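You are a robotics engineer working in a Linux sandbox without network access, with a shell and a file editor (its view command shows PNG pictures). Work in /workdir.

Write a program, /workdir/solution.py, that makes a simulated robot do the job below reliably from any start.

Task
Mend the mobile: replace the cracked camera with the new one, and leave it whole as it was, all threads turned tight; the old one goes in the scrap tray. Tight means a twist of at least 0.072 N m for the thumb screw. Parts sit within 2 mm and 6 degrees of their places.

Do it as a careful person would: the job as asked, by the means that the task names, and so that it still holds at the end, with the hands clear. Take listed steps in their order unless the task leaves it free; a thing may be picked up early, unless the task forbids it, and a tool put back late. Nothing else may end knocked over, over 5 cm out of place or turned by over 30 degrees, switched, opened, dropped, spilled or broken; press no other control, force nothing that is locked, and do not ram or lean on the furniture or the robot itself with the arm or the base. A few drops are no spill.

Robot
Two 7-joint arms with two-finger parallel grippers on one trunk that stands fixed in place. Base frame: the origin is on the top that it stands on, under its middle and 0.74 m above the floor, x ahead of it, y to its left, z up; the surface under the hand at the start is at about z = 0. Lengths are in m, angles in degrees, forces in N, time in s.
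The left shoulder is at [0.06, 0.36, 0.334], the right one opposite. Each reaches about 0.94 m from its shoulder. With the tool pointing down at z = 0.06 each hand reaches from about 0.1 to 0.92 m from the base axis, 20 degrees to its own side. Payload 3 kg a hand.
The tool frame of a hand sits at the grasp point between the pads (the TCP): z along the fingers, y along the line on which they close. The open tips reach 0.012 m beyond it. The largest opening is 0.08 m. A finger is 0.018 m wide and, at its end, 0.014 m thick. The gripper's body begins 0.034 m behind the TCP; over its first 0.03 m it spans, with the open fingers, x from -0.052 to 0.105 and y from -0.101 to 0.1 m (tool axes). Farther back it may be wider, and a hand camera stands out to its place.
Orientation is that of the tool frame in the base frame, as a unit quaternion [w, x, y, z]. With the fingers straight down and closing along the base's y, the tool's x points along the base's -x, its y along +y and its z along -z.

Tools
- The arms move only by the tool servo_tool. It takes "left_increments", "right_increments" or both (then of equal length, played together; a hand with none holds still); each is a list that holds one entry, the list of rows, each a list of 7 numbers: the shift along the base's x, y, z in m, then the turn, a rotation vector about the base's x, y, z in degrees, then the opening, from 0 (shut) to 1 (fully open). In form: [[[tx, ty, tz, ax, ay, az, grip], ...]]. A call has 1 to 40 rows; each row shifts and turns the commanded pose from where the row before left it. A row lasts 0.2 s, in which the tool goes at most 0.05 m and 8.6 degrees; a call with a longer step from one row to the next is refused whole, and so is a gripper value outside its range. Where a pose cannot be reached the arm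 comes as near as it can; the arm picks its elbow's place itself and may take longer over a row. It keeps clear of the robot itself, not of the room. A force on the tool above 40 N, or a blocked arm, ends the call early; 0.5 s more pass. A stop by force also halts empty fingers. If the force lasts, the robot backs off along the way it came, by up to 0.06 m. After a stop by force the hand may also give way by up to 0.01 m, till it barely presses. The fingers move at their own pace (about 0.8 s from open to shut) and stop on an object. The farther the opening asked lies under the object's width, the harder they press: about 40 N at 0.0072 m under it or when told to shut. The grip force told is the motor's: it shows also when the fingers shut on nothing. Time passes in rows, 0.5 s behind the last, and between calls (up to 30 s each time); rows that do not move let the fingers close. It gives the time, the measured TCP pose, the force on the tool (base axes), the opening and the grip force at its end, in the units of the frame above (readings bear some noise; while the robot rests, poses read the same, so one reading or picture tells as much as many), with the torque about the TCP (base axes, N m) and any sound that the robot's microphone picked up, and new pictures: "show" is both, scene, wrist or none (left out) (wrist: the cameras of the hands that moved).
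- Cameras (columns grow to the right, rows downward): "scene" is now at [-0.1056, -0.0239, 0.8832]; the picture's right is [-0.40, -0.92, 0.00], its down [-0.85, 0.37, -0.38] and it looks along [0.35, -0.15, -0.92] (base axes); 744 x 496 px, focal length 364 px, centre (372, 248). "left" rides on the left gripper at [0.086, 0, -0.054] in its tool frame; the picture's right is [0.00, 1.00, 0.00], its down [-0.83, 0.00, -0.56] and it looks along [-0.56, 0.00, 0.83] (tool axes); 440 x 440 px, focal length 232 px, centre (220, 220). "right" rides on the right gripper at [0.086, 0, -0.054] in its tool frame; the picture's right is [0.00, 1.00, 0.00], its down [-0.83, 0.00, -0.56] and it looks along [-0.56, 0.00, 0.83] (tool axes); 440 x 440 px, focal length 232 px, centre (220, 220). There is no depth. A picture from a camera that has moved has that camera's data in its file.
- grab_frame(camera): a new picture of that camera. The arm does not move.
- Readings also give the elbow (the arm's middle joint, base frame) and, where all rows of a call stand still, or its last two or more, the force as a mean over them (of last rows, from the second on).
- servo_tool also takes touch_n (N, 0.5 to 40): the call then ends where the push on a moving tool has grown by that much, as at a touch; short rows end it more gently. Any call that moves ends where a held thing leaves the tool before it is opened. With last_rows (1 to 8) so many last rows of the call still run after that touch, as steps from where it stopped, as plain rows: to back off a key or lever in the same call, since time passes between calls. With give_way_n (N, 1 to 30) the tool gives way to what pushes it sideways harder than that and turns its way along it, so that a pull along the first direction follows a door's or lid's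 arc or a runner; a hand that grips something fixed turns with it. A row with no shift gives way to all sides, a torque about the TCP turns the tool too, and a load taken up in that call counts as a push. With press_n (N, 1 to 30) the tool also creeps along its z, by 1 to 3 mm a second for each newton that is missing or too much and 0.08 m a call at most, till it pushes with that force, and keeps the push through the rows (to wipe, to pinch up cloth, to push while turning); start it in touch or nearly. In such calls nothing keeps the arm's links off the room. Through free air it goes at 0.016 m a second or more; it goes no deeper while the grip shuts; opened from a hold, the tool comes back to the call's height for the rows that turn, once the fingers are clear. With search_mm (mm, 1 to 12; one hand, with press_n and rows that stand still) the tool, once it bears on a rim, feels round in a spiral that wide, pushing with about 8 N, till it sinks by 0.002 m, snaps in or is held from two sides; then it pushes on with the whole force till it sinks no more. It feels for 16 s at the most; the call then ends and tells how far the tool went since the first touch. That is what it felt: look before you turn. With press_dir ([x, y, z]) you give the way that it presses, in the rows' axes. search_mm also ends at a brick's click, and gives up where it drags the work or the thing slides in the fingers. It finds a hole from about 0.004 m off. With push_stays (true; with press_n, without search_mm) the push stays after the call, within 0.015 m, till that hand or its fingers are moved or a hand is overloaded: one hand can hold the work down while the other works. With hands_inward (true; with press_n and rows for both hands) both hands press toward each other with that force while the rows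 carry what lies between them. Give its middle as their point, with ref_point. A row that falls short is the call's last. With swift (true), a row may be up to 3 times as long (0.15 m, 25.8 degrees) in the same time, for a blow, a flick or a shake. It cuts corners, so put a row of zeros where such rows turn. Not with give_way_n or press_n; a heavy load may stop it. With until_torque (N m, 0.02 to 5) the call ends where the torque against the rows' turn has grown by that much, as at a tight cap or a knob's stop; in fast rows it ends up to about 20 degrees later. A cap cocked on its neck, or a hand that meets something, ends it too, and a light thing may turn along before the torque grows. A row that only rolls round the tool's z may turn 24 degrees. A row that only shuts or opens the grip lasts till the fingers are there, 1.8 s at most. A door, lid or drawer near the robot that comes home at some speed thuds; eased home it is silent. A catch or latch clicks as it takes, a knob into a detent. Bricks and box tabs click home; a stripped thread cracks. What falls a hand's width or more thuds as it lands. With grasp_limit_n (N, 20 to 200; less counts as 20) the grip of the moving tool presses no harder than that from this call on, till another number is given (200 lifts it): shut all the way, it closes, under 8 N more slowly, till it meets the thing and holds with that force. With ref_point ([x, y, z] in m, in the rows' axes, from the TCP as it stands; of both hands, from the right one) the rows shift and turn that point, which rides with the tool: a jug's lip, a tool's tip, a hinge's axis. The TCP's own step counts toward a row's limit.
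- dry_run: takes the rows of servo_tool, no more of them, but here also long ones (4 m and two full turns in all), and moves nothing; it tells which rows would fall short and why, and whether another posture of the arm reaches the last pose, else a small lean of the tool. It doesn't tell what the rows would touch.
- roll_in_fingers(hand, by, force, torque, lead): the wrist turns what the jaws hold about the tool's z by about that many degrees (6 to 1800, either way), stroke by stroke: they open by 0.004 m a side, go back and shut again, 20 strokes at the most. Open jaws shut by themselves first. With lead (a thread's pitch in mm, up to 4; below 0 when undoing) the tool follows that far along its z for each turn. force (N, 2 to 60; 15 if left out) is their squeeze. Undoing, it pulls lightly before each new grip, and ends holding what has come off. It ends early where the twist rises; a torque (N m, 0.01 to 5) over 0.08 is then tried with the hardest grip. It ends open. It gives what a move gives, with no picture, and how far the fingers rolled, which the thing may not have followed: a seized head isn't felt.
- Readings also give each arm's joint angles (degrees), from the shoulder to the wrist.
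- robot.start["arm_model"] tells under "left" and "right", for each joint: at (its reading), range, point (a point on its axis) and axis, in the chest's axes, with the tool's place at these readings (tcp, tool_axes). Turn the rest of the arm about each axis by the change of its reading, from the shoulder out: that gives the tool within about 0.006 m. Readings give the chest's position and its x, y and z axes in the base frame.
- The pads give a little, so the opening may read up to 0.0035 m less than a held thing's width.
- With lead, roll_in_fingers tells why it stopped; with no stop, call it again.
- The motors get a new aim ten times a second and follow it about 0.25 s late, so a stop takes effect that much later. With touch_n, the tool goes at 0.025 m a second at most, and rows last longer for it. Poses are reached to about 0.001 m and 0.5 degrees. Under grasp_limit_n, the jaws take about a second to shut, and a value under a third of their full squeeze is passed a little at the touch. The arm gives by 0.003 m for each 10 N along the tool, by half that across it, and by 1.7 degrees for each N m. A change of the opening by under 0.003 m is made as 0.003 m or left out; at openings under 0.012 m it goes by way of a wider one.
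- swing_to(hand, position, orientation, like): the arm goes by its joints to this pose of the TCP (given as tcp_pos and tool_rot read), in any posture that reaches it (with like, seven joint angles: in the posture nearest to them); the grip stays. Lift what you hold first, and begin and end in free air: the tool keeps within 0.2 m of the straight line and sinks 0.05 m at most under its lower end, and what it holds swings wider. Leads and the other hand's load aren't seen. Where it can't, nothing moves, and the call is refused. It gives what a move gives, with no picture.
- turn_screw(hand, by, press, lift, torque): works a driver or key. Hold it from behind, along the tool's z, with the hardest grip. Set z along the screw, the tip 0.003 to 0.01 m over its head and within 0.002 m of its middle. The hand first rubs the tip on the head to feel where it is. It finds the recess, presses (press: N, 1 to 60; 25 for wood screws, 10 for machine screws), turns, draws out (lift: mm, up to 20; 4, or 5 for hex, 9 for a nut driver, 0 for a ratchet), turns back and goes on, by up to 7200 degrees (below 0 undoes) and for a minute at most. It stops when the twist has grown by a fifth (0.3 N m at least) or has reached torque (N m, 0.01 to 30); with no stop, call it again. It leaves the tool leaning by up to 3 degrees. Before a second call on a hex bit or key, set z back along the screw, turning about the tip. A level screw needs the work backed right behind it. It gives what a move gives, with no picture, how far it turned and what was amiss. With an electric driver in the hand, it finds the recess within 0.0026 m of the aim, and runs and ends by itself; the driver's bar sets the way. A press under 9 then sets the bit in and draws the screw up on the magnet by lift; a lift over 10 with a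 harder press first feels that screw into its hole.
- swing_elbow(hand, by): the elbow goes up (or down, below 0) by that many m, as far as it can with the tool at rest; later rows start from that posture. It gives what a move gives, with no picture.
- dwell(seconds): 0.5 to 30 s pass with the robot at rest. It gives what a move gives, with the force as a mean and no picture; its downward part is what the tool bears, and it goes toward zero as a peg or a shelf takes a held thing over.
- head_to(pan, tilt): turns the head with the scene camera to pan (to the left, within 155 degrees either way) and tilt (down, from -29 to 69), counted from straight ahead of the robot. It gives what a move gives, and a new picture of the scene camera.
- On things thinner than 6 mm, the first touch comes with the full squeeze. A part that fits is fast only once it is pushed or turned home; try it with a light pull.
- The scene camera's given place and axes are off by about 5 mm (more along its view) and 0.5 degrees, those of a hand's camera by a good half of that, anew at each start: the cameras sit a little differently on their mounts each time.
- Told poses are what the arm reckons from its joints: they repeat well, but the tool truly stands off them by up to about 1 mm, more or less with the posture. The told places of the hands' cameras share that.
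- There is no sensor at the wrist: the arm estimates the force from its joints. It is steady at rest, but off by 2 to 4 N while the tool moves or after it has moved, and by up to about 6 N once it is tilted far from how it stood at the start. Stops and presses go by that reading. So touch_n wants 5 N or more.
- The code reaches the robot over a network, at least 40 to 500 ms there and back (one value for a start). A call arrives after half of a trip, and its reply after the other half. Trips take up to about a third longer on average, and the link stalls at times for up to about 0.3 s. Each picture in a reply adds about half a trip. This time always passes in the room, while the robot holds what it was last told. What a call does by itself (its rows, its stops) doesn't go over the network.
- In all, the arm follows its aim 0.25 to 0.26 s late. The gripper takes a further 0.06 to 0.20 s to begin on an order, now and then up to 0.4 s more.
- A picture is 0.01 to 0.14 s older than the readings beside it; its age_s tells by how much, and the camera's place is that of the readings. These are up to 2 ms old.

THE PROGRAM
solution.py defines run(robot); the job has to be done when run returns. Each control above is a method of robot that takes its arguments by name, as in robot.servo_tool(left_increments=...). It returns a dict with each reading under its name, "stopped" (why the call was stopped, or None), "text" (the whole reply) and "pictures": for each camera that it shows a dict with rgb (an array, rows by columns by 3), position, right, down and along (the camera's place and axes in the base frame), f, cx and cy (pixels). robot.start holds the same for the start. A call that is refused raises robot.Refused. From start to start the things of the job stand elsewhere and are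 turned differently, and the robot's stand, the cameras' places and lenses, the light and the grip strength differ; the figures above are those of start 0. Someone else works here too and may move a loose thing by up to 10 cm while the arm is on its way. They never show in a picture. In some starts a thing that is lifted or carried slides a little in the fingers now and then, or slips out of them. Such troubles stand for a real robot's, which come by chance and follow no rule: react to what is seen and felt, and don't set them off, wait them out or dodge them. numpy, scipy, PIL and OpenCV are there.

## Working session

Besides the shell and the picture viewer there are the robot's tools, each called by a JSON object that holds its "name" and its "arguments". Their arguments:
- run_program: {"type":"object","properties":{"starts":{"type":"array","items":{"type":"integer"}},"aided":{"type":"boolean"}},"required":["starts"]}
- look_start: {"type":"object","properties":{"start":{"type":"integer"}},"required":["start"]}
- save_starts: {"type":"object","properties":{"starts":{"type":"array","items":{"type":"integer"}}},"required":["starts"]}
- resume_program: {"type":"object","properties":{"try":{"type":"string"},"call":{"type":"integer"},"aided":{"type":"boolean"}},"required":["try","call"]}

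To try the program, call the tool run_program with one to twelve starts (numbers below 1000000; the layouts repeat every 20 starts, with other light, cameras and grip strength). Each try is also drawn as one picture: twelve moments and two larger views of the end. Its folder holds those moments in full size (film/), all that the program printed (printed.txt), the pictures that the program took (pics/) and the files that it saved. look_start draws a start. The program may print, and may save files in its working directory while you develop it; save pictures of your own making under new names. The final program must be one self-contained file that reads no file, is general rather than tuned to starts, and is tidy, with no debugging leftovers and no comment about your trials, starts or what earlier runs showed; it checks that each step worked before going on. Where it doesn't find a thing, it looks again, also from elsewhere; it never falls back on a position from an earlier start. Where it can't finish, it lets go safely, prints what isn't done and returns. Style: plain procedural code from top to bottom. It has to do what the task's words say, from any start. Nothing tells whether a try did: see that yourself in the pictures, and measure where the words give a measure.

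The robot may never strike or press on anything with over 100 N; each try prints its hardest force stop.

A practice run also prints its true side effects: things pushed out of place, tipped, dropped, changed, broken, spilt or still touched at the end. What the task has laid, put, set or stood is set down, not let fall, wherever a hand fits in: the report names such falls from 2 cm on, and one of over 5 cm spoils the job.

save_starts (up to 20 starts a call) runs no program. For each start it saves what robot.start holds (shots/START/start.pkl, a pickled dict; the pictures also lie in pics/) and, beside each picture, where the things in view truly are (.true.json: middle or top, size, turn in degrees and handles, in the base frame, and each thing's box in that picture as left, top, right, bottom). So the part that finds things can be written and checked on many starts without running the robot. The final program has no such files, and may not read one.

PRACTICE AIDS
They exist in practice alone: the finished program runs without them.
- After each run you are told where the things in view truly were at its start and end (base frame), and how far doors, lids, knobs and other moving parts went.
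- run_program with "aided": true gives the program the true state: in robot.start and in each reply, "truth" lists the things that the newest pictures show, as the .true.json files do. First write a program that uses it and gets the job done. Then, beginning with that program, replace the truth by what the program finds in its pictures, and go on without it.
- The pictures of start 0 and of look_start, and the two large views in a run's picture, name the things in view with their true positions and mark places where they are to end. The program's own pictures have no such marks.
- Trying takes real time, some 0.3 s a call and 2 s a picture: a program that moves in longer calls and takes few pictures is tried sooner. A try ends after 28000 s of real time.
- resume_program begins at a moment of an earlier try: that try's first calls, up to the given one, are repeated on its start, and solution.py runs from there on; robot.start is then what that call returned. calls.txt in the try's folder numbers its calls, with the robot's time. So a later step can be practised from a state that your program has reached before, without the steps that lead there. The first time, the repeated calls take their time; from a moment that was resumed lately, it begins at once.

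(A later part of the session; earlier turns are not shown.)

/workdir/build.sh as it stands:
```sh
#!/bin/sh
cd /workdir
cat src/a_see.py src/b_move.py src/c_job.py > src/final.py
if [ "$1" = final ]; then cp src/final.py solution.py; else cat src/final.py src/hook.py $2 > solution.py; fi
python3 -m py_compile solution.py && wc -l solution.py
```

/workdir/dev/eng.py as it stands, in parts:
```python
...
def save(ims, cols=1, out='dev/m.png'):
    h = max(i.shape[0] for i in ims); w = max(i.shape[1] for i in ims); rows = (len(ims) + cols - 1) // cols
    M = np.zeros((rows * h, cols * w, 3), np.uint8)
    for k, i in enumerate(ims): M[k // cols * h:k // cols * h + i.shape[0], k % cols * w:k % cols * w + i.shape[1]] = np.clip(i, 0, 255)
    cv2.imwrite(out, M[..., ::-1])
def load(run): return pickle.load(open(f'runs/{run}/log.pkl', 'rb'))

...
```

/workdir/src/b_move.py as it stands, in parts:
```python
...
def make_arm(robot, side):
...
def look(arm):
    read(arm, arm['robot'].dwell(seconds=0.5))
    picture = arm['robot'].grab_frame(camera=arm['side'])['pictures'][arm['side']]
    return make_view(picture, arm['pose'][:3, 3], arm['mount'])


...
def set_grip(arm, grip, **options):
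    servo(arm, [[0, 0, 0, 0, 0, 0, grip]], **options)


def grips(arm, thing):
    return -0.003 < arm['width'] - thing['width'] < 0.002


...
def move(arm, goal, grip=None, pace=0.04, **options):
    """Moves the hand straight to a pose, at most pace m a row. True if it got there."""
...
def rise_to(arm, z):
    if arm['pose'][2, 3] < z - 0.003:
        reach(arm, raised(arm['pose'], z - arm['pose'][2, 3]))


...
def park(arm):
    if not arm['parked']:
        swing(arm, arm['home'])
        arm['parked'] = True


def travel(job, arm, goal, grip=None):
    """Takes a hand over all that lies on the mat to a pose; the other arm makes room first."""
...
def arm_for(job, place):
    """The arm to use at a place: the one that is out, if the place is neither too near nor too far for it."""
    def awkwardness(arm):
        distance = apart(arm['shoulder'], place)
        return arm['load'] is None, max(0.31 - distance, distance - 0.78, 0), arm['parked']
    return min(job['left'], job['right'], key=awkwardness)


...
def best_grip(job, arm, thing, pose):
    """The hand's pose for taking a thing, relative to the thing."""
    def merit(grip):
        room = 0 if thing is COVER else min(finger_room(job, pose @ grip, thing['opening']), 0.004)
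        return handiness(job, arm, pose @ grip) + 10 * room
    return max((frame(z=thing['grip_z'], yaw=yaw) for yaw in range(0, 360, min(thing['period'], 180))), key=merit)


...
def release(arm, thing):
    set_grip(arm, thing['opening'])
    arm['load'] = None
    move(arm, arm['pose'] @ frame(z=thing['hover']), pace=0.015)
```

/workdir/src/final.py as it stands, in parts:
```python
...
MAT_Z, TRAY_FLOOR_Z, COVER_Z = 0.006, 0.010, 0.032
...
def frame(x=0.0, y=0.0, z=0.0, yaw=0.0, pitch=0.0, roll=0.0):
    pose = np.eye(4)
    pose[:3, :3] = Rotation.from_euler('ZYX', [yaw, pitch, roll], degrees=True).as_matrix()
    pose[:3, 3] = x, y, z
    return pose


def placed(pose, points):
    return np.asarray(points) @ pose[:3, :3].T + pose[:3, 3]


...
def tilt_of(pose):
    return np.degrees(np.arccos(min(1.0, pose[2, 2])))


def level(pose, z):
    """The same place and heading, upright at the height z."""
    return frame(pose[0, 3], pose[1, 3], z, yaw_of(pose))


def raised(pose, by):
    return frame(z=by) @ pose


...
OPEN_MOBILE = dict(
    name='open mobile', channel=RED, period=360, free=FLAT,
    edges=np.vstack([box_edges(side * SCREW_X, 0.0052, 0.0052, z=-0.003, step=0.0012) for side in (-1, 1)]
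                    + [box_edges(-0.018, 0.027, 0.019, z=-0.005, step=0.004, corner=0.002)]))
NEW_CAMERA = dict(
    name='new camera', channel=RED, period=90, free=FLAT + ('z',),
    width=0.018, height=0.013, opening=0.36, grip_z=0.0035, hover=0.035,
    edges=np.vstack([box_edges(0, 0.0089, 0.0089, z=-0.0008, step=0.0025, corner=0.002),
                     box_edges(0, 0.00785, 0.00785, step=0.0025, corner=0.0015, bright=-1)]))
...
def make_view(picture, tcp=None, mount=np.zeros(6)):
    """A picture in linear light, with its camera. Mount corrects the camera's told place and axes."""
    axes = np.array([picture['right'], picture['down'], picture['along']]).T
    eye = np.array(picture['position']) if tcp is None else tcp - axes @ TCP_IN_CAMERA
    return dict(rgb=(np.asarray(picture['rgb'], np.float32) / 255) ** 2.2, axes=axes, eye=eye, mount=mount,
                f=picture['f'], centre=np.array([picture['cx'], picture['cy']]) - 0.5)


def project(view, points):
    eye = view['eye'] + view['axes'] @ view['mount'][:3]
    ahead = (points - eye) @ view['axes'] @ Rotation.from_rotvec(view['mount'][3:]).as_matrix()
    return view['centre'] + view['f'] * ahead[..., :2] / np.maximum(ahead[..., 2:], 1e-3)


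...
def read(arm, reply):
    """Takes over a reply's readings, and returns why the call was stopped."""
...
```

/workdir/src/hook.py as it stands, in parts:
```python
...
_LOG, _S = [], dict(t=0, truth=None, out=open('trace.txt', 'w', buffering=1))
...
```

```bash
cd /workdir && cat dev/h.py dev/logm.py
```

```text
import sys, pickle, time, numpy as np, cv2
sys.path.insert(0, 'dev')
import eng
from eng import save
np.set_printoptions(precision=2, suppress=True, linewidth=200)
def old_views(G, run):
    V, p = eng.calibrated(run); L = eng.load(run); out = []
    for v, e in zip(V, L):
        w = G['make_view'](e['pic'], None if e['hand'] == 'scene' else np.array(e['pos']), v['mount'])
        w.update(tag=e['tag'], side=e['hand'], truth=e['truth'])
        if e['hand'] != 'scene':
            q = e['rot']; H = np.eye(4); H[:3, :3] = G['Rotation'].from_quat([*q[1:], q[0]]).as_matrix() @ G['TOOL_TO_HAND']; H[:3, 3] = e['pos']; w['hand'] = H
        out.append(w)
    return out, G['frame'](*p[:3], p[5])
def true(v, name): return [t for t in (v['truth'] or []) if t['name'] == name]
def desc(P):
    from scipy.spatial.transform import Rotation
    return np.r_[P[:3, 3] * 1000, Rotation.from_matrix(P[:3, :3]).as_euler('ZYX', degrees=True)]
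def draw(G, v, items, scale=2, crop=None, gain=1.2):
    im = np.clip(v['rgb'] ** (1 / 2.2) * 255 * gain, 0, 255).astype(np.uint8)
    im = cv2.resize(im, None, fx=scale, fy=scale, interpolation=cv2.INTER_CUBIC)
    for shape, pose in items:
        for u in G['project'](v, G['placed'](pose, shape['edges'][:, :3])):
            u = np.clip(u, -999, 999)
            cv2.circle(im, (int(((u[0] + 0.5) * scale - 0.5) * 16), int(((u[1] + 0.5) * scale - 0.5) * 16)), 14, (255, 0, 255), -1, cv2.LINE_AA, 4)
    if crop:
        c = G['project'](v, items[0][1][:3, 3]); c = np.clip(c, crop, 440 - crop).astype(int)
        im = im[(c[1] - crop) * scale:(c[1] + crop) * scale, (c[0] - crop) * scale:(c[0] + crop) * scale]
    return np.ascontiguousarray(im)
import pickle,sys,numpy as np
from PIL import Image, ImageDraw
def sheet(L,idx,out='dev/m.png',cols=4,scale=1.0,crop=None):
    ims=[]
    for i in idx:
        e=L[i]; im=Image.fromarray(np.asarray(e['pic']['rgb']).astype(np.uint8))
        if crop: im=im.crop(crop)
        im=im.resize((int(im.width*scale),int(im.height*scale)),Image.BICUBIC)
        ImageDraw.Draw(im).text((3,3),'%d %s %s %s'%(i,e['tag'],e['hand'][0],e.get('pos')),fill=(255,255,0)); ims.append(im)
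    w=max(i.width for i in ims);h=max(i.height for i in ims)
    M=Image.new('RGB',(w*cols,h*((len(ims)+cols-1)//cols)))
    for k,i in enumerate(ims): M.paste(i,((k%cols)*w,(k//cols)*h))
    M.save(out)
if __name__=='__main__':
    import argparse
    a=argparse.ArgumentParser();a.add_argument('log');a.add_argument('idx',nargs='*',type=int);a.add_argument('-c',type=int,default=4);a.add_argument('-s',type=float,default=1);a.add_argument('--crop',default=None)
    a=a.parse_args(); L=pickle.load(open(a.log,'rb'))
    if not a.idx: print(' | '.join('%d %s'%(i,e['tag']) for i,e in enumerate(L)))
    else: sheet(L,a.idx,cols=a.c,scale=a.s,crop=tuple(map(int,a.crop.split(','))) if a.crop else None)
```

```bash
cd /workdir && cat > dev/t1.py <<'E'
import pickle,sys
exec(open('src/final.py').read())
from PIL import Image
def L(run): return pickle.load(open(f'runs/{run}/log.pkl','rb'))
a=L('016_start21'); b=L('016_start38')
ims=[a[37],a[38],b[32],b[60],b[40],a[36]]
out=[cv2.resize(np.asarray(e['pic']['rgb'])[...,:3],None,fx=1.5,fy=1.5,interpolation=cv2.INTER_CUBIC) for e in ims]
Image.fromarray(np.vstack([np.hstack(out[:3]),np.hstack(out[3:])])).save('dev/m.png')
E
python3 dev/t1.py
```

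```text
(no output)
```

View /workdir/dev/m.png

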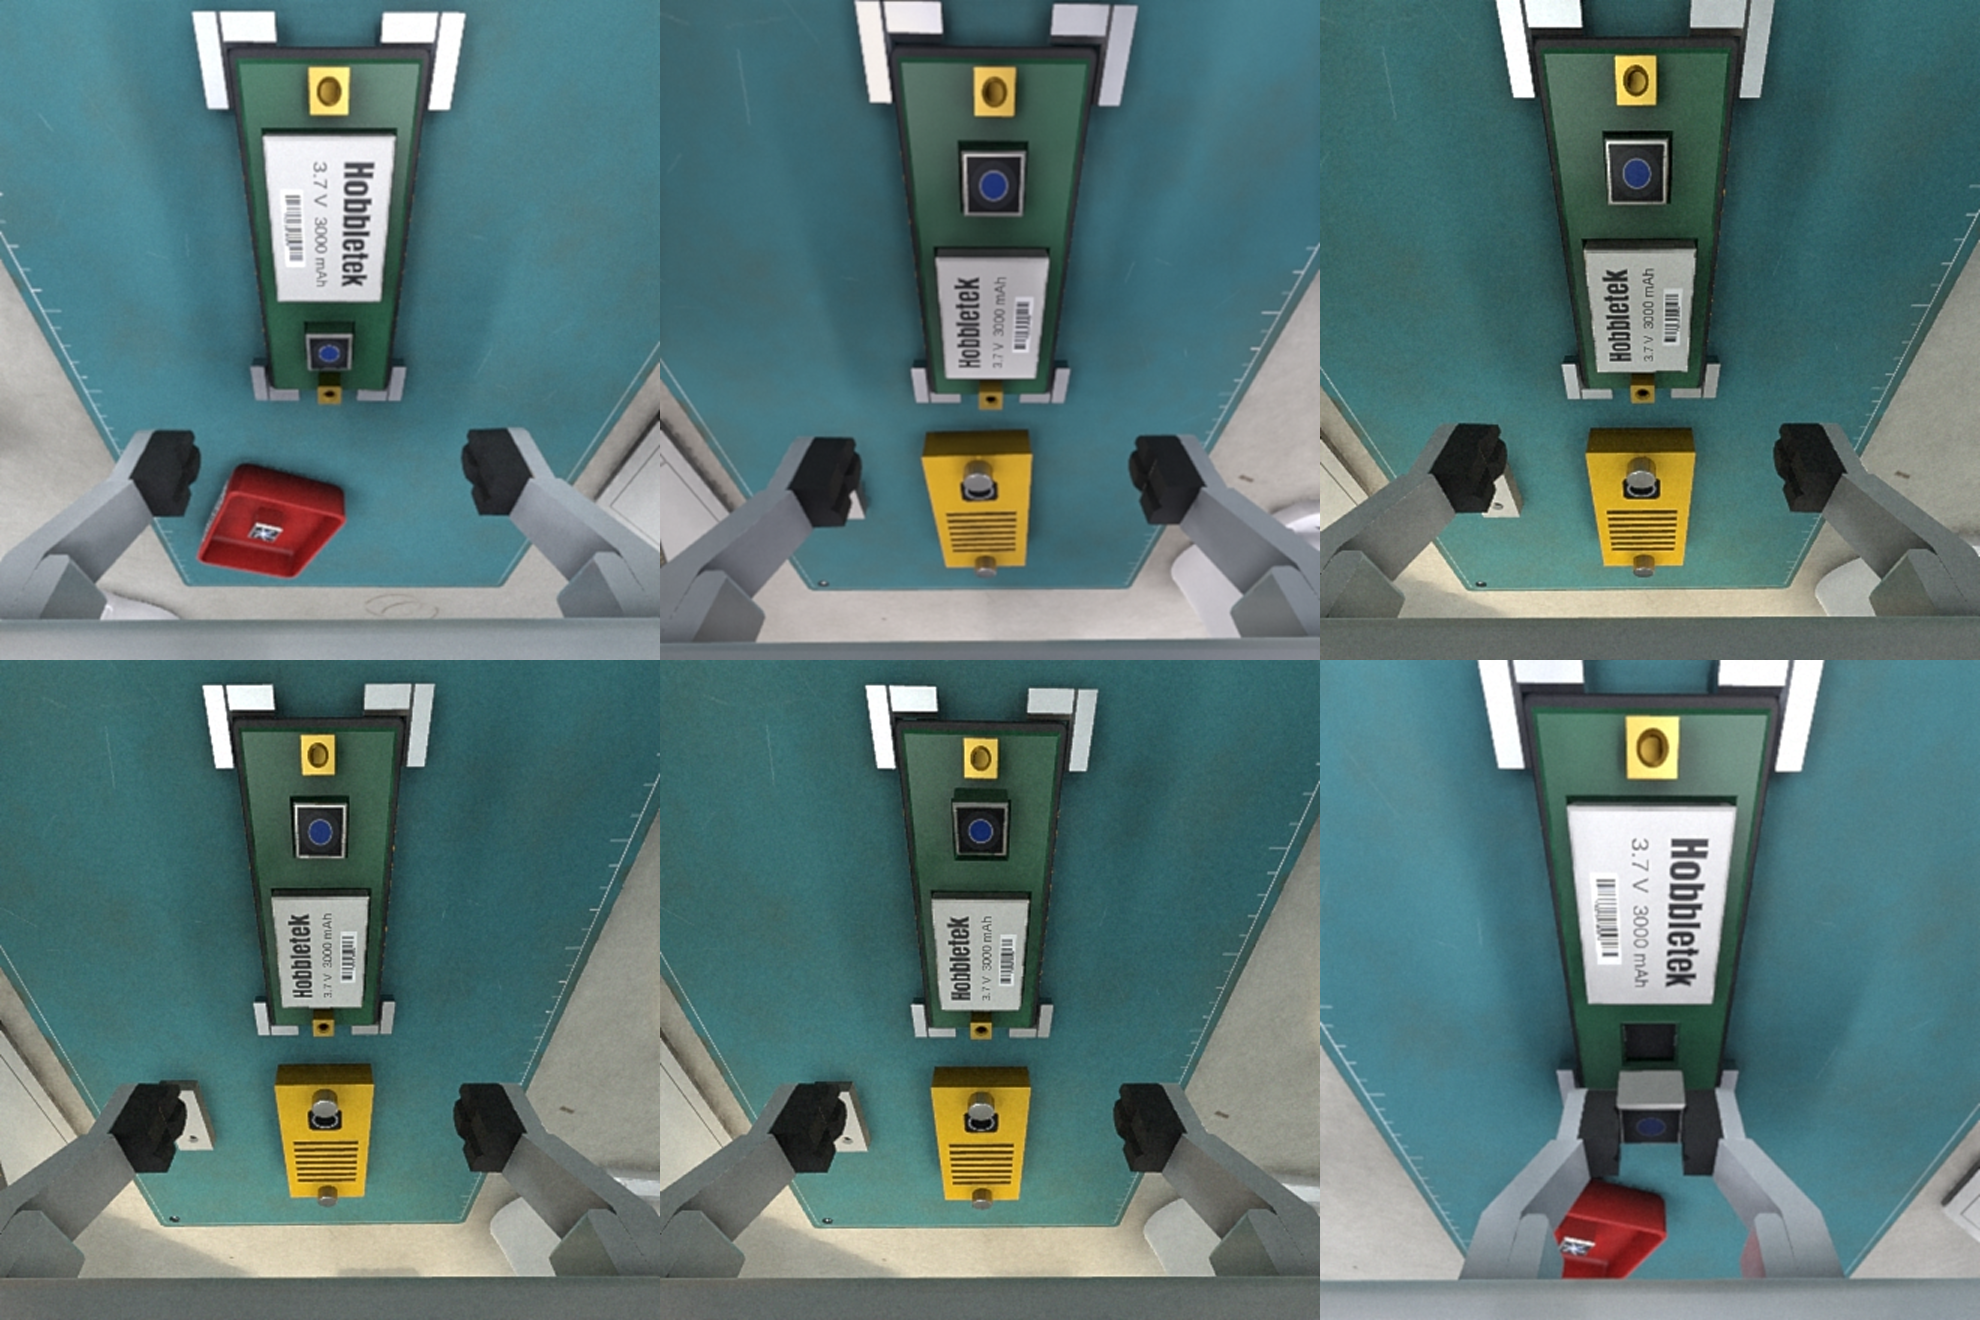

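```bash
cd /workdir && cat > dev/u.py <<'E'
import pickle,sys,glob
exec(open('/workdir/src/final.py').read())
from PIL import Image
np.set_printoptions(precision=2, suppress=True, linewidth=200)
_C={}
def L(run):
    if run not in _C: _C[run]=pickle.load(open(f'/workdir/runs/{run}/log.pkl','rb'))
    return _C[run]
def V(e): return make_view(e['pic'], None if e['pos'] is None else np.array(e['pos']), e['mount'])
def T(e,name):
    r=[t for t in (e['truth'] or []) if t['name']==name]
    return r[0] if r else None
def desc(P):
    return None if P is None else np.r_[P[:3, 3] * 1000, Rotation.from_matrix(P[:3, :3]).as_euler('ZYX', degrees=True)]
def draw(v, items, scale=2, crop=None, gain=1.2, dots=True, rad=14):
    im = np.clip(v['rgb'] ** (1 / 2.2) * 255 * gain, 0, 255).astype(np.uint8)
    im = cv2.resize(im, None, fx=scale, fy=scale, interpolation=cv2.INTER_CUBIC)
    for shape, pose in items:
        for u in project(v, placed(pose, shape['edges'][:, :3])):
            u = np.clip(u, -999, 999)
            if dots: cv2.circle(im, (int(((u[0] + 0.5) * scale - 0.5) * 16), int(((u[1] + 0.5) * scale - 0.5) * 16)), rad, (255, 0, 255), -1, cv2.LINE_AA, 4)
    if crop:
        cx,cy=(crop,crop) if np.isscalar(crop) else crop
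        c = project(v, items[0][1][:3, 3]); c = np.clip(c, [cx,cy], [440-cx,440-cy]).astype(int)
        im = im[(c[1] - cy) * scale:(c[1] + cy) * scale, (c[0] - cx) * scale:(c[0] + cx) * scale]
    return np.ascontiguousarray(im)
def sheet(ims,cols,out='/workdir/dev/m.png',labels=None):
    h=max(i.shape[0] for i in ims); w=max(i.shape[1] for i in ims)
    M=np.zeros((h*((len(ims)+cols-1)//cols),w*cols,3),np.uint8)
    for k,i in enumerate(ims):
        i=i.copy()
        if labels: cv2.putText(i,labels[k],(3,14),cv2.FONT_HERSHEY_SIMPLEX,0.5,(255,255,0),1,cv2.LINE_AA)
        M[(k//cols)*h:(k//cols)*h+i.shape[0],(k%cols)*w:(k%cols)*w+i.shape[1]]=i
    Image.fromarray(M).save(out)
E
cat > dev/t1.py <<'E'
exec(open('dev/u.py').read())
a=L('016_start21'); b=L('016_start38')
print(a[38]['truth'])
ims=[]
for e,p in ((a[37],frame(.2954,.0812,.032,-89.5)),(a[38],frame(.2954,.0812,.032,-90.0)),(b[32],frame(.2948,.0304,.032,-89.7)),(b[60],frame(.2954,.0306,.032,-90.1))):
    ims.append(draw(V(e),[(OPEN_MOBILE,p)],4,(55,140),gain=1.0))
sheet(ims,4)
E
python3 dev/t1.py
```

```text
[{'name': 'thick phone battery', 'centre': [0.295, 0.099, 0.021], 'size': [0.054, 0.038, 0.012], 'yaw': -90.0, 'tilt': 0, 'foot_top_z': [0.015, 0.027]}, {'name': 'new camera', 'centre': [0.295, 0.048, 0.022], 'size': [0.018, 0.018, 0.013], 'yaw': 91.0, 'tilt': 0, 'foot_top_z': [0.015, 0.028]}, {'name': 'yellow back cover', 'centre': [0.299, 0.249, 0.015], 'size': [0.132, 0.058, 0.017], 'yaw': -88.0, 'tilt': 0, 'foot_top_z': [0.006, 0.023]}, {'name': 'thumb screw', 'centre': [0.297, 0.305, 0.024], 'size': [0.015, 0.015, 0.017], 'yaw': 113.0, 'tilt': 0, 'foot_top_z': [0.015, 0.032]}, {'name': 'thumb screw', 'centre': [0.301, 0.194, 0.024], 'size': [0.015, 0.015, 0.017], 'yaw': 109.0, 'tilt': 0, 'foot_top_z':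 [0.015, 0.032]}, {'name': 'cracked camera', 'centre': [0.252, -0.112, 0.017], 'size': [0.018, 0.018, 0.013], 'yaw': -25.0, 'tilt': 0, 'foot_top_z': [0.01, 0.023]}, {'name': 'scrap', 'top': [0.254, -0.112, 0.01], 'size': [0.094, 0.07], 'yaw': -114.0}, {'name': 'rugged mobile', 'centre': [0.295, 0.081, 0.018], 'size': [0.131, 0.057, 0.023], 'yaw': -90.0, 'tilt': 0, 'foot_top_z': [0.006, 0.029]}, {'name': 'teal work mat', 'centre': [0.31, 0.08, 0.008], 'size': [0.658, 0.298, 0.015], 'yaw': -90.0, 'tilt': 0, 'foot_top_z': [0.0, 0.015]}, {'name': 'scrap tray', 'centre': [0.254, -0.112, 0.017], 'size': [0.1, 0.076, 0.022], 'yaw': -114.0, 'tilt': 0, 'foot_top_z': [0.006, 0.028]}, {'name': 'rugged mobile leaflet', 'centre': [0.578, 0.106, 0.133], 'size': [0.42, 0.193, 0.265], 'yaw': -89.0, 'tilt': 0, 'foot_top_z': [0.0, 0.265]}]
```

View /workdir/dev/m.png

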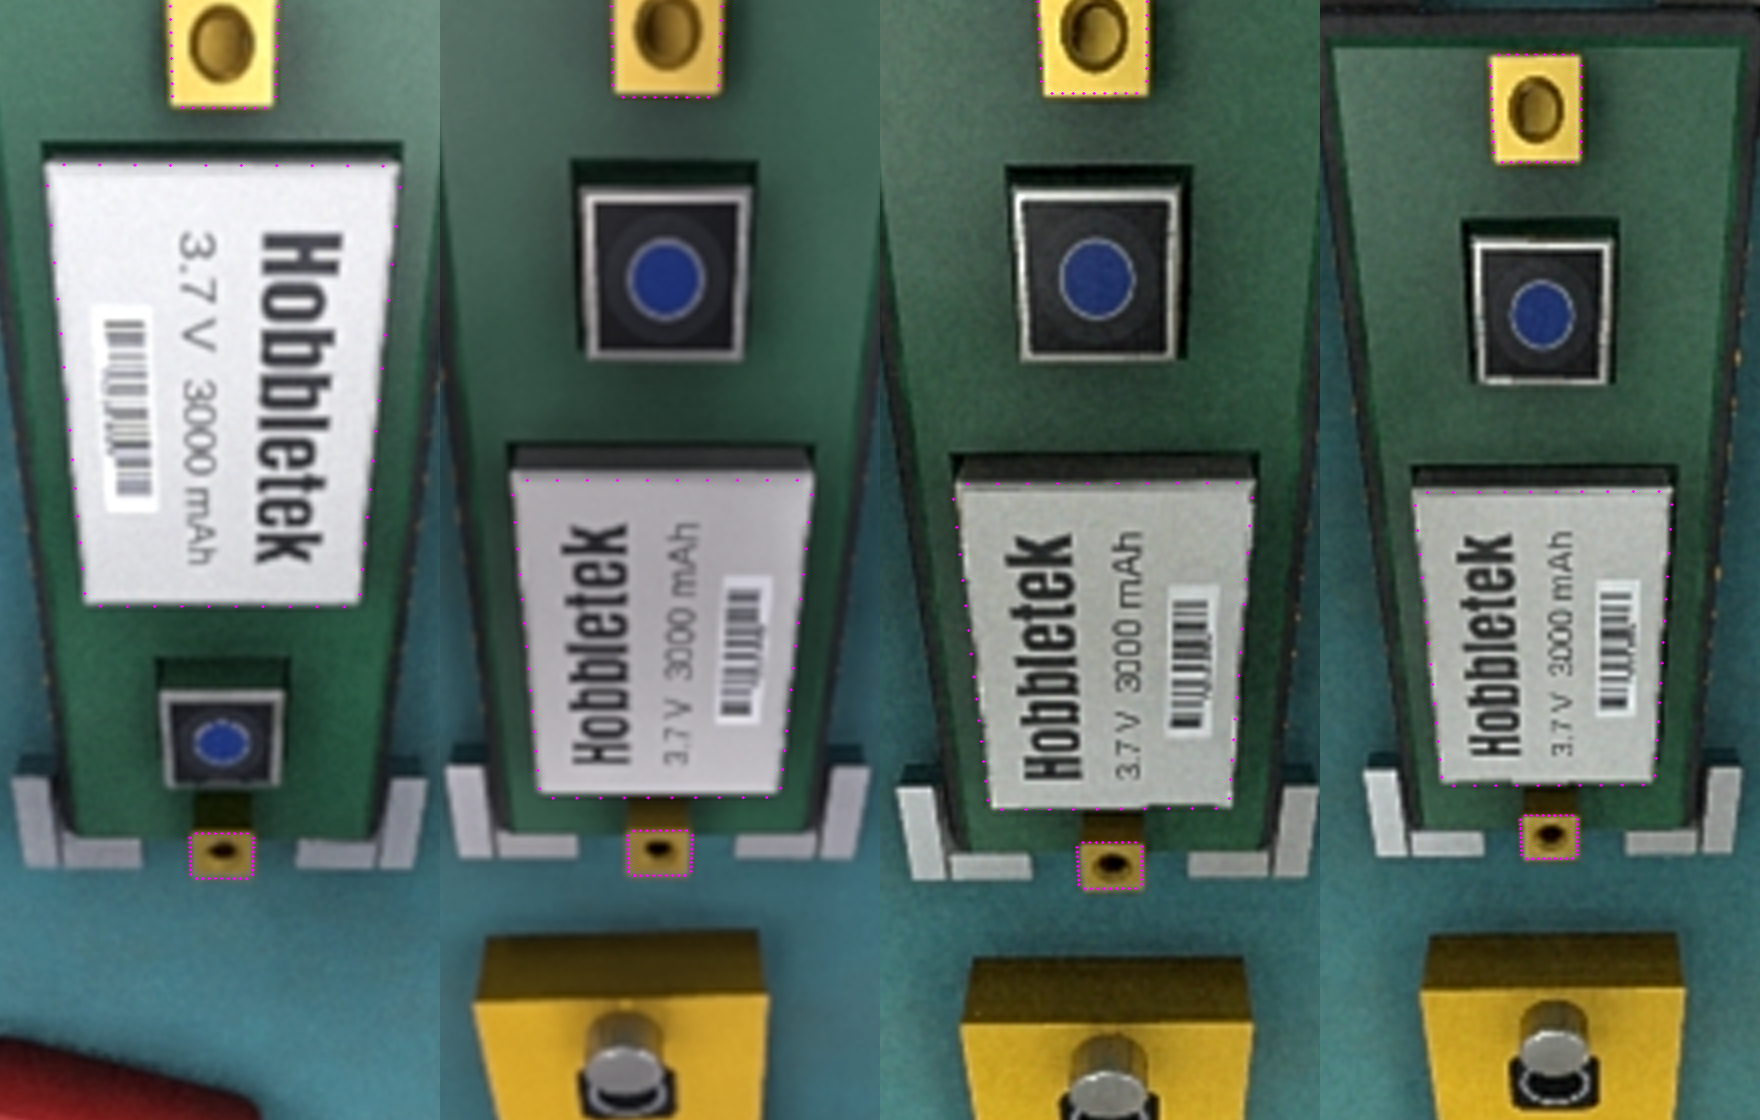

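```bash
cd /workdir && cat > dev/t2.py <<'E'
exec(open('dev/u.py').read())
import os
for run in sorted(os.listdir('runs')):
    if not run.startswith(('015','016')): continue
    print(run)
    for i,e in enumerate(L(run)):
        if 'check_load' in e['tag'] and 'H' in e:
            H=e['H']; 
            best=None
            for name in ('yellow back cover','new camera','cracked camera'):
                t=T(e,name)
                if t:
                    p=placed(np.linalg.inv(H),t['centre'])
                    if best is None or np.linalg.norm(p)<np.linalg.norm(best[1]): best=(name,p,t)
            print('  ',i,best[0][:8],best[1]*1000,'tilt',best[2]['tilt'],'hand tilt %.1f'%tilt_of(H),'w',e['width'],'in_hand',desc(e['in_hand']))
E
python3 dev/t2.py
```

```text
015_start22
015_start25
015_start27
015_start30
016_start21
   15 yellow b [-0.61  0.67 -7.2 ] tilt 0 hand tilt 0.3 w 0.0574 in_hand [ -0.95   0.     1.34 180.     0.     0.  ]
   16 yellow b [-0.97  0.87 -7.41] tilt 0 hand tilt 0.4 w 0.0574 in_hand [ -0.88   0.01   1.34 179.71   0.22   0.3 ]
   20 cracked  [  0.99   0.01 -10.1 ] tilt 0 hand tilt 0.1 w 0.0173 in_hand [-0.06  0.   -3.9   0.    0.    0.  ]
   21 cracked  [ -0.17  -0.97 -10.41] tilt 1 hand tilt 0.8 w 0.0173 in_hand [ 1.59 -0.25 -4.74  0.21 -0.88  0.1 ]
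   23 cracked  [ 0.31 -0.61 -9.69] tilt 1 hand tilt 1.0 w 0.0173 in_hand [ 1.59 -0.25 -4.74  0.21 -0.88  0.1 ]
   35 new came [ 0.59  1.03 -9.2 ] tilt 0 hand tilt 0.3 w 0.0173 in_hand [-0.09  0.   -3.4   0.    0.    0.  ]
   36 new came [  1.04  -0.06 -10.08] tilt 2 hand tilt 1.4 w 0.0173 in_hand [ 1.48 -0.24 -4.46 -0.1  -1.02 -0.22]
   43 new came [  0.23   0.43 -10.4 ] tilt 0 hand tilt 0.2 w 0.0173 in_hand [ 0.08  0.   -4.    0.    0.    0.  ]
   44 new came [  0.65   0.52 -10.5 ] tilt 0 hand tilt 0.3 w 0.0173 in_hand [ 0.08  0.   -4.    0.    0.    0.  ]
   50 new came [-5.29  0.79 -8.87] tilt 15 hand tilt 0.3 w 0.0173 in_hand [-0.43  0.   -4.    0.    0.    0.  ]
   51 new came [-4.88  0.46 -8.01] tilt 15 hand tilt 0.2 w 0.0173 in_hand [-0.43  0.   -4.    0.    0.    0.  ]
   52 new came [-5.46  0.75 -8.52] tilt 5 hand tilt 10.7 w 0.0173 in_hand [-4.22  0.06 -2.67 -2.12 10.81  0.2 ]
   53 new came [-4.94  0.03 -8.69] tilt 1 hand tilt 15.7 w 0.0173 in_hand [-2.18  0.02 -3.2  -1.42 15.63  0.71]
   60 new came [  0.13   0.08 -10.07] tilt 17 hand tilt 14.0 w 0.0173 in_hand [-0.15  0.   -3.44  0.    0.    0.  ]
   61 new came [  0.05   0.67 -10.71] tilt 2 hand tilt 1.3 w 0.0173 in_hand [ 1.44  0.04 -5.07 -0.23  1.5  -0.03]
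   68 new came [-0.19  0.31 -7.6 ] tilt 17 hand tilt 0.0 w 0.0174 in_hand [ 0.23  0.   -3.5   0.    0.    0.  ]
   69 new came [-0.58  0.07 -7.86] tilt 5 hand tilt 12.3 w 0.0174 in_hand [ 0.5   0.02 -2.16  0.62 12.8  -0.23]
   70 new came [-0.72  0.21 -7.67] tilt 12 hand tilt 5.4 w 0.0174 in_hand [ 2.76  0.05 -2.54  0.07  5.15 -0.54]
   71 new came [-0.72  0.49 -7.73] tilt 4 hand tilt 12.7 w 0.0174 in_hand [ 0.34  0.   -2.11  0.19 12.71  0.55]
016_start25
   15 yellow b [ 0.21 -0.88 -7.5 ] tilt 0 hand tilt 0.2 w 0.0574 in_hand [  1.12   0.     1.17 180.     0.     0.  ]
   16 yellow b [ 0.51 -0.68 -7.5 ] tilt 0 hand tilt 0.2 w 0.0574 in_hand [   1.3    -0.06    1.17 -179.91    0.2    -0.11]
   20 cracked  [  0.14  -0.36 -10.2 ] tilt 0 hand tilt 0.5 w 0.0171 in_hand [ 0.54  0.   -3.8   0.    0.    0.  ]
   21 cracked  [-25.92  18.38 -46.34] tilt 0 hand tilt 1.1 w 0.0 in_hand [ 2.18  0.08 -4.77  0.06 -1.3  -0.13]
   25 cracked  [  0.05   0.1  -10.9 ] tilt 0 hand tilt 0.3 w 0.0171 in_hand [-0.37  0.   -4.6   0.    0.    0.  ]
   26 cracked  [ -0.34  -0.36 -10.65] tilt 5 hand tilt 4.2 w 0.0171 in_hand [ 1.9   0.07 -5.66 -0.42 -4.33 -0.65]
   28 cracked  [ -0.62  -0.22 -11.08] tilt 5 hand tilt 4.6 w 0.0171 in_hand [ 1.9   0.07 -5.66 -0.42 -4.33 -0.65]
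   34 new came [ 0.47 -0.03 -8.7 ] tilt 0 hand tilt 0.4 w 0.0171 in_hand [ 0.14  0.   -2.7   0.    0.    0.  ]
   35 new came [ 0.84  0.37 -9.56] tilt 5 hand tilt 5.0 w 0.0171 in_hand [ 2.5   0.02 -3.6  -0.08 -4.79 -0.21]
   42 new came [ -1.09  -0.19 -10.4 ] tilt 1 hand tilt 0.1 w 0.0171 in_hand [-0.12  0.   -3.9   0.    0.    0.  ]
   43 new came [ -1.02  -0.43 -10.01] tilt 5 hand tilt 4.6 w 0.0171 in_hand [ 2.03 -0.14 -4.55 -0.24 -4.72  0.16]
   51 new came [-3.58 -0.48 -7.5 ] tilt 20 hand tilt 0.3 w 0.0174 in_hand [-0.11  0.   -3.8   0.    0.    0.  ]
   52 new came [-4.44 -1.11 -7.99] tilt 16 hand tilt 3.7 w 0.0174 in_hand [12.03  0.11 -2.1   3.17  3.27  1.86]
   53 new came [-3.48 -0.29 -8.34] tilt 36 hand tilt 16.9 w 0.0174 in_hand [ 26.02   1.17  -8.     6.01 -16.61   3.76]
016_start29
   15 yellow b [-0.32 -0.1  -7.7 ] tilt 0 hand tilt 0.2 w 0.0575 in_hand [ -0.34   0.     0.5  180.     0.     0.  ]
   16 yellow b [-0.59 -0.   -8.5 ] tilt 0 hand tilt 0.1 w 0.0575 in_hand [  -0.54   -0.03    0.38 -179.98   -0.09   -0.09]
   20 cracked  [ 0.25  0.93 -9.51] tilt 0 hand tilt 0.5 w 0.0172 in_hand [ 0.1  0.  -3.5  0.   0.   0. ]
   21 cracked  [  0.31   0.76 -10.1 ] tilt 1 hand tilt 1.5 w 0.0172 in_hand [ 1.53  0.04 -4.48 -0.23 -1.28 -0.52]
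   23 cracked  [ 1.19  0.16 -9.38] tilt 1 hand tilt 1.2 w 0.0172 in_hand [ 1.53  0.04 -4.48 -0.23 -1.28 -0.52]
   34 new came [-0.3   0.79 -9.7 ] tilt 0 hand tilt 0.4 w 0.0172 in_hand [-0.61  0.   -3.8   0.    0.    0.  ]
   35 new came [ -0.37   0.12 -10.61] tilt 1 hand tilt 1.2 w 0.0172 in_hand [ 1.06 -0.01 -4.9  -0.46 -1.35  0.05]
   40 yellow b [ 0.3   0.38 -6.5 ] tilt 0 hand tilt 0.2 w 0.0575 in_hand [ -0.01   0.     1.86 180.     0.     0.  ]
   41 yellow b [-0.   -0.02 -6.4 ] tilt 0 hand tilt 0.2 w 0.0575 in_hand [  -0.17   -0.02    1.59 -179.98    0.18    0.11]
016_start38
   15 yellow b [ 0.53 -0.06 -6.6 ] tilt 0 hand tilt 0.5 w 0.0576 in_hand [  0.26   0.     1.44 180.     0.     0.  ]
   16 yellow b [-0.09 -0.21 -6.8 ] tilt 0 hand tilt 0.1 w 0.0576 in_hand [  0.52  -0.07   1.43 179.91   0.32   0.08]
   20 cracked  [  0.33  -0.3  -10.3 ] tilt 0 hand tilt 0.2 w 0.0173 in_hand [-0.13  0.   -4.    0.    0.    0.  ]
   21 cracked  [ -0.02  -0.46 -10.6 ] tilt 0 hand tilt 0.6 w 0.0173 in_hand [ 1.75  0.06 -5.05 -0.09 -0.33 -0.22]
   23 cracked  [ 0.78 -0.06 -9.99] tilt 0 hand tilt 0.6 w 0.0173 in_hand [ 1.75  0.06 -5.05 -0.09 -0.33 -0.22]
   30 new came [ -1.39   0.4  -10.1 ] tilt 0 hand tilt 0.3 w 0.0173 in_hand [-0.44  0.   -3.4   0.    0.    0.  ]
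   31 new came [-0.74 -0.49 -9.43] tilt 2 hand tilt 1.7 w 0.0173 in_hand [ 0.73 -0.2  -4.5   0.27 -1.87  0.65]
   37 new came [-0.6  -0.52 -9.6 ] tilt 0 hand tilt 0.2 w 0.0173 in_hand [-0.08  0.   -3.6   0.    0.    0.  ]
   38 new came [-0.7  -0.34 -9.78] tilt 4 hand tilt 4.1 w 0.0173 in_hand [ 1.78 -0.15 -4.58 -0.2  -4.21  0.28]
   45 new came [-1.08 -0.39 -8.49] tilt 17 hand tilt 0.5 w 0.0175 in_hand [ 0.11  0.   -3.9   0.    0.    0.  ]
   46 new came [-1.29 -0.69 -8.04] tilt 4 hand tilt 13.5 w 0.0175 in_hand [ 0.48 -0.3  -2.41  0.55 13.65  1.78]
   47 new came [-1.93 -0.6  -8.45] tilt 6 hand tilt 23.5 w 0.0175 in_hand [ 4.75 -0.17 -3.53 -0.59 23.6   0.88]
   48 new came [-1.78 -0.36 -7.78] tilt 13 hand tilt 30.5 w 0.0175 in_hand [ 4.54 -0.49 -2.38  2.39 30.45  1.52]
   55 new came [ -0.32   0.06 -10.29] tilt 16 hand tilt 14.1 w 0.0173 in_hand [ 0.33  0.   -3.76  0.    0.    0.  ]
   56 new came [ -0.42  -0.74 -10.6 ] tilt 2 hand tilt 0.3 w 0.0173 in_hand [ 1.96 -0.14 -5.36 -0.59  0.16 -0.34]
   63 new came [-1.07 -0.09 -9.5 ] tilt 0 hand tilt 0.2 w 0.0173 in_hand [-0.18  0.   -3.7   0.    0.    0.  ]
   64 new came [ -1.11  -0.62 -10.13] tilt 5 hand tilt 5.2 w 0.0173 in_hand [ 1.36 -0.13 -4.56 -0.39 -5.37 -0.38]
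   69 yellow b [-0.27  0.11 -6.5 ] tilt 0 hand tilt 0.3 w 0.0574 in_hand [ -0.15   0.     1.96 180.     0.     0.  ]
   70 yellow b [-0.63 -0.67 -7.11] tilt 0 hand tilt 0.6 w 0.0574 in_hand [ -0.01  -0.09   2.02 179.68   0.43  -0.  ]
```

```bash
cd /workdir && cat > dev/t1.py <<'E'
exec(open('dev/u.py').read())
ims=[];lab=[]
for run,i in (('016_start21',35),('016_start21',43),('016_start38',30),('016_start38',37),('016_start25',34),('016_start29',34),('016_start21',20),('016_start21',50)):
    e=L(run)[i]; ims.append(draw(V(e),[(NEW_CAMERA,e['H']@e['in_hand'])],6,(40,45),gain=1.0,rad=18)); lab.append(f'{run} {i}')
sheet(ims,4,labels=lab)
E
python3 dev/t1.py
```

```text
(no output)
```

View /workdir/dev/m.png

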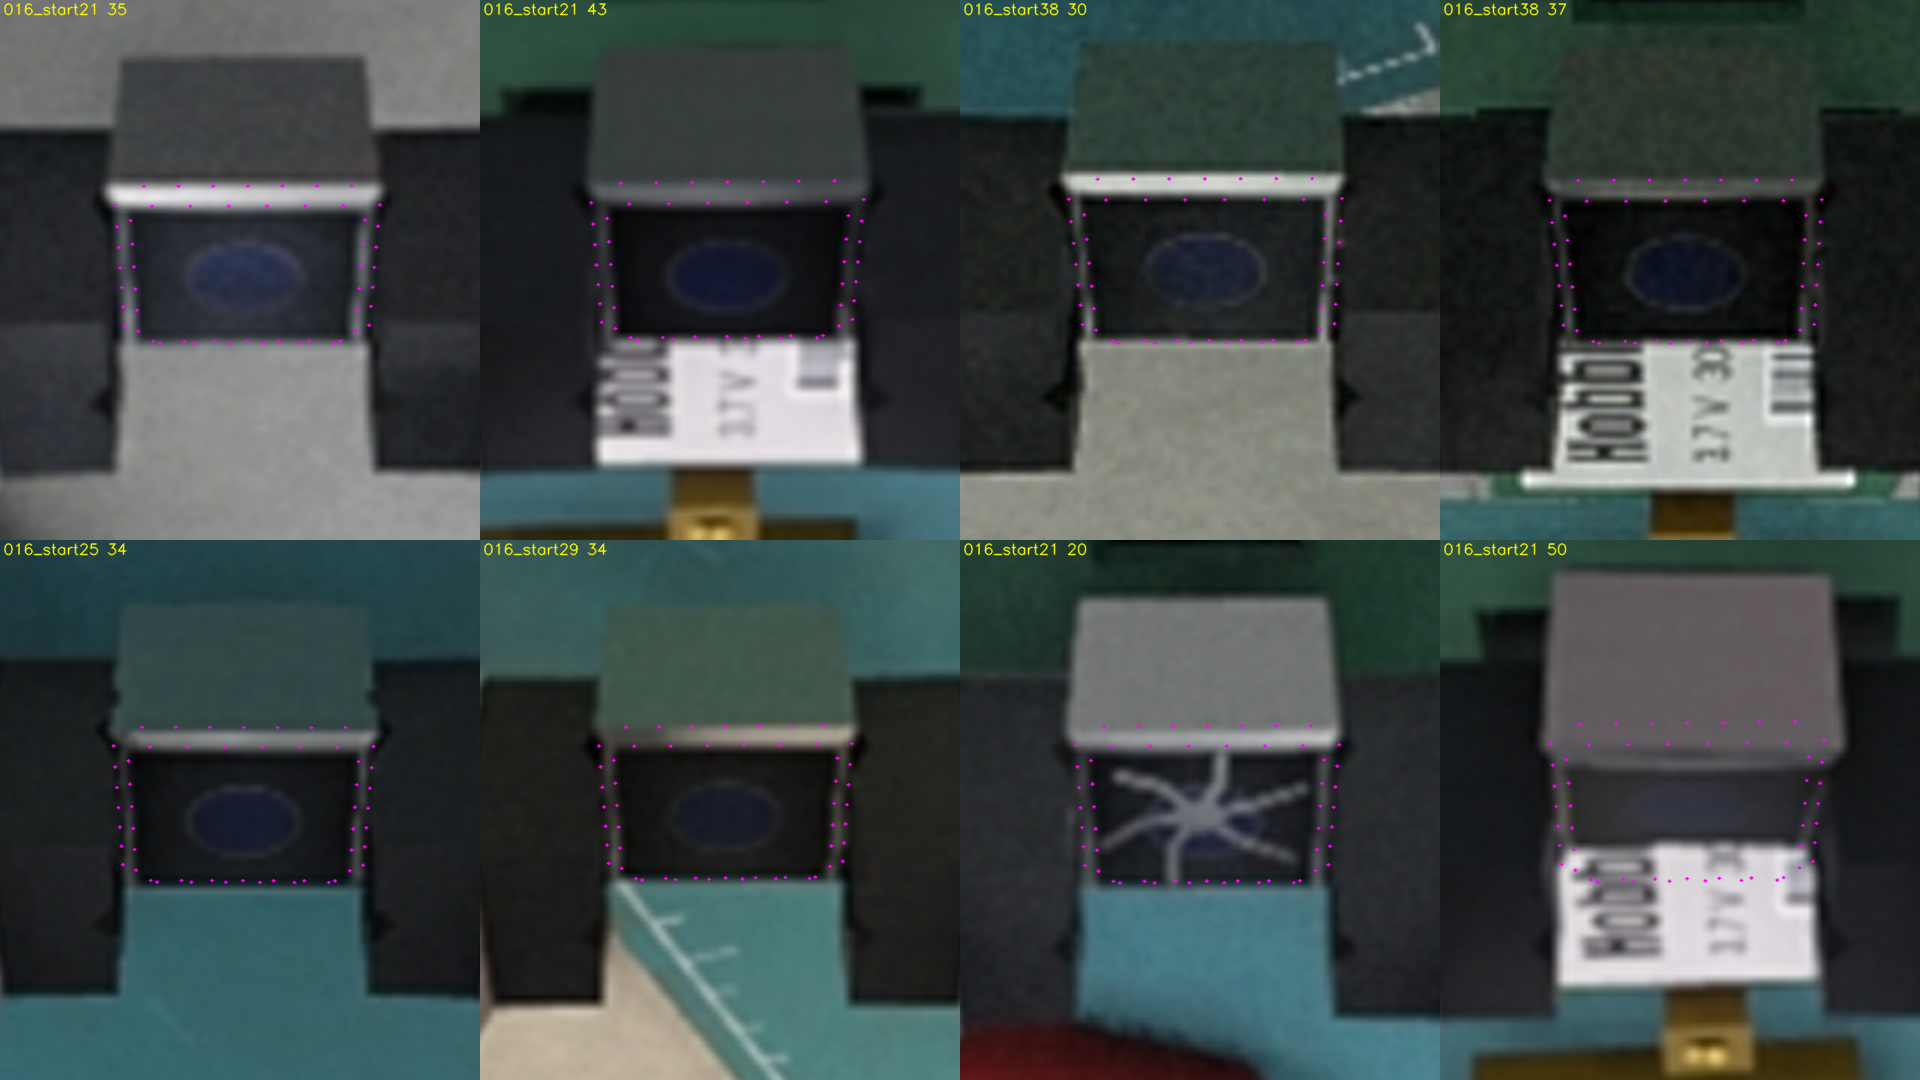

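```bash
cd /workdir && cat > dev/x_slide.py <<'E'


# ======== experiment: carry the new camera about and log where it truly sits
def _tp(truth, name):
    t = [t for t in truth if t['name'] == name][0]
    return frame(t['centre'][0], t['centre'][1], t['foot_top_z'][1], t['yaw'])
def _run(robot):
    job = dict(robot=robot, left=make_arm(robot, 'left'), right=make_arm(robot, 'right'))
    for arm in (job['left'], job['right']): rise_to(arm, 0.36)
    for arm in (job['left'], job['right']): park(arm)
    truth = robot.head_to(pan=0, tilt=66)['truth']
    job['mobile'] = job['cover'] = level(_tp(truth, 'yellow back cover'), COVER_Z)
    job['scrap tray'] = level(_tp(truth, 'scrap tray'), TRAY_FLOOR_Z)
    job['new camera'] = home = _tp(truth, 'new camera')
    job['back'] = job['mobile'][0, 3] + 0.19
    arm = arm_for(job, home)
    def rel(tag):
        look(arm)
        t = [t for t in _S['truth'] if t['name'] == 'new camera']
        if t: print('%6.1f' % _S['t'], tag, np.round(1000 * placed(np.linalg.inv(arm['pose']), t[0]['centre']), 1), 'tilt', t[0]['tilt'], 'w', arm['width'], 'world', t[0]['centre'])
        return t[0] if t else None
    for rnd in range(3):
        pose = job['new camera']
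        grip = best_grip(job, arm, NEW_CAMERA, pose)
        travel(job, arm, pose @ grip @ frame(z=0.035), 0.36)
        t = rel('hover')
        if t is None or t['tilt'] > 5 or t['foot_top_z'][1] > 0.021: return
        pose = _tp(_S['truth'], 'new camera'); grip = best_grip(job, arm, NEW_CAMERA, pose)
        travel(job, arm, pose @ grip @ frame(z=0.035), 0.36)
        move(arm, pose @ grip, pace=0.006)
        set_grip(arm, 0, grasp_limit_n=30)
        down = arm['pose']
        move(arm, raised(down, 0.034), pace=0.005)
        rel('lifted')
        up = arm['pose']
        far = frame(*(job['mobile'][:2, 3] - up[:2, 3]) * 0.6) @ up
        for k, goal in enumerate((far, up, far, up)):
            move(arm, goal, pace=0.02)
            rel('carried')
            if not grips(arm, NEW_CAMERA): break
        else:
            move(arm, raised(down, -0.004), pace=0.002, touch_n=7)
        release(arm, NEW_CAMERA)
        rel('released')
        job['new camera'] = _tp(_S['truth'], 'new camera')
E
./build.sh hook dev/x_slide.py
```

```text
1007 solution.py
```

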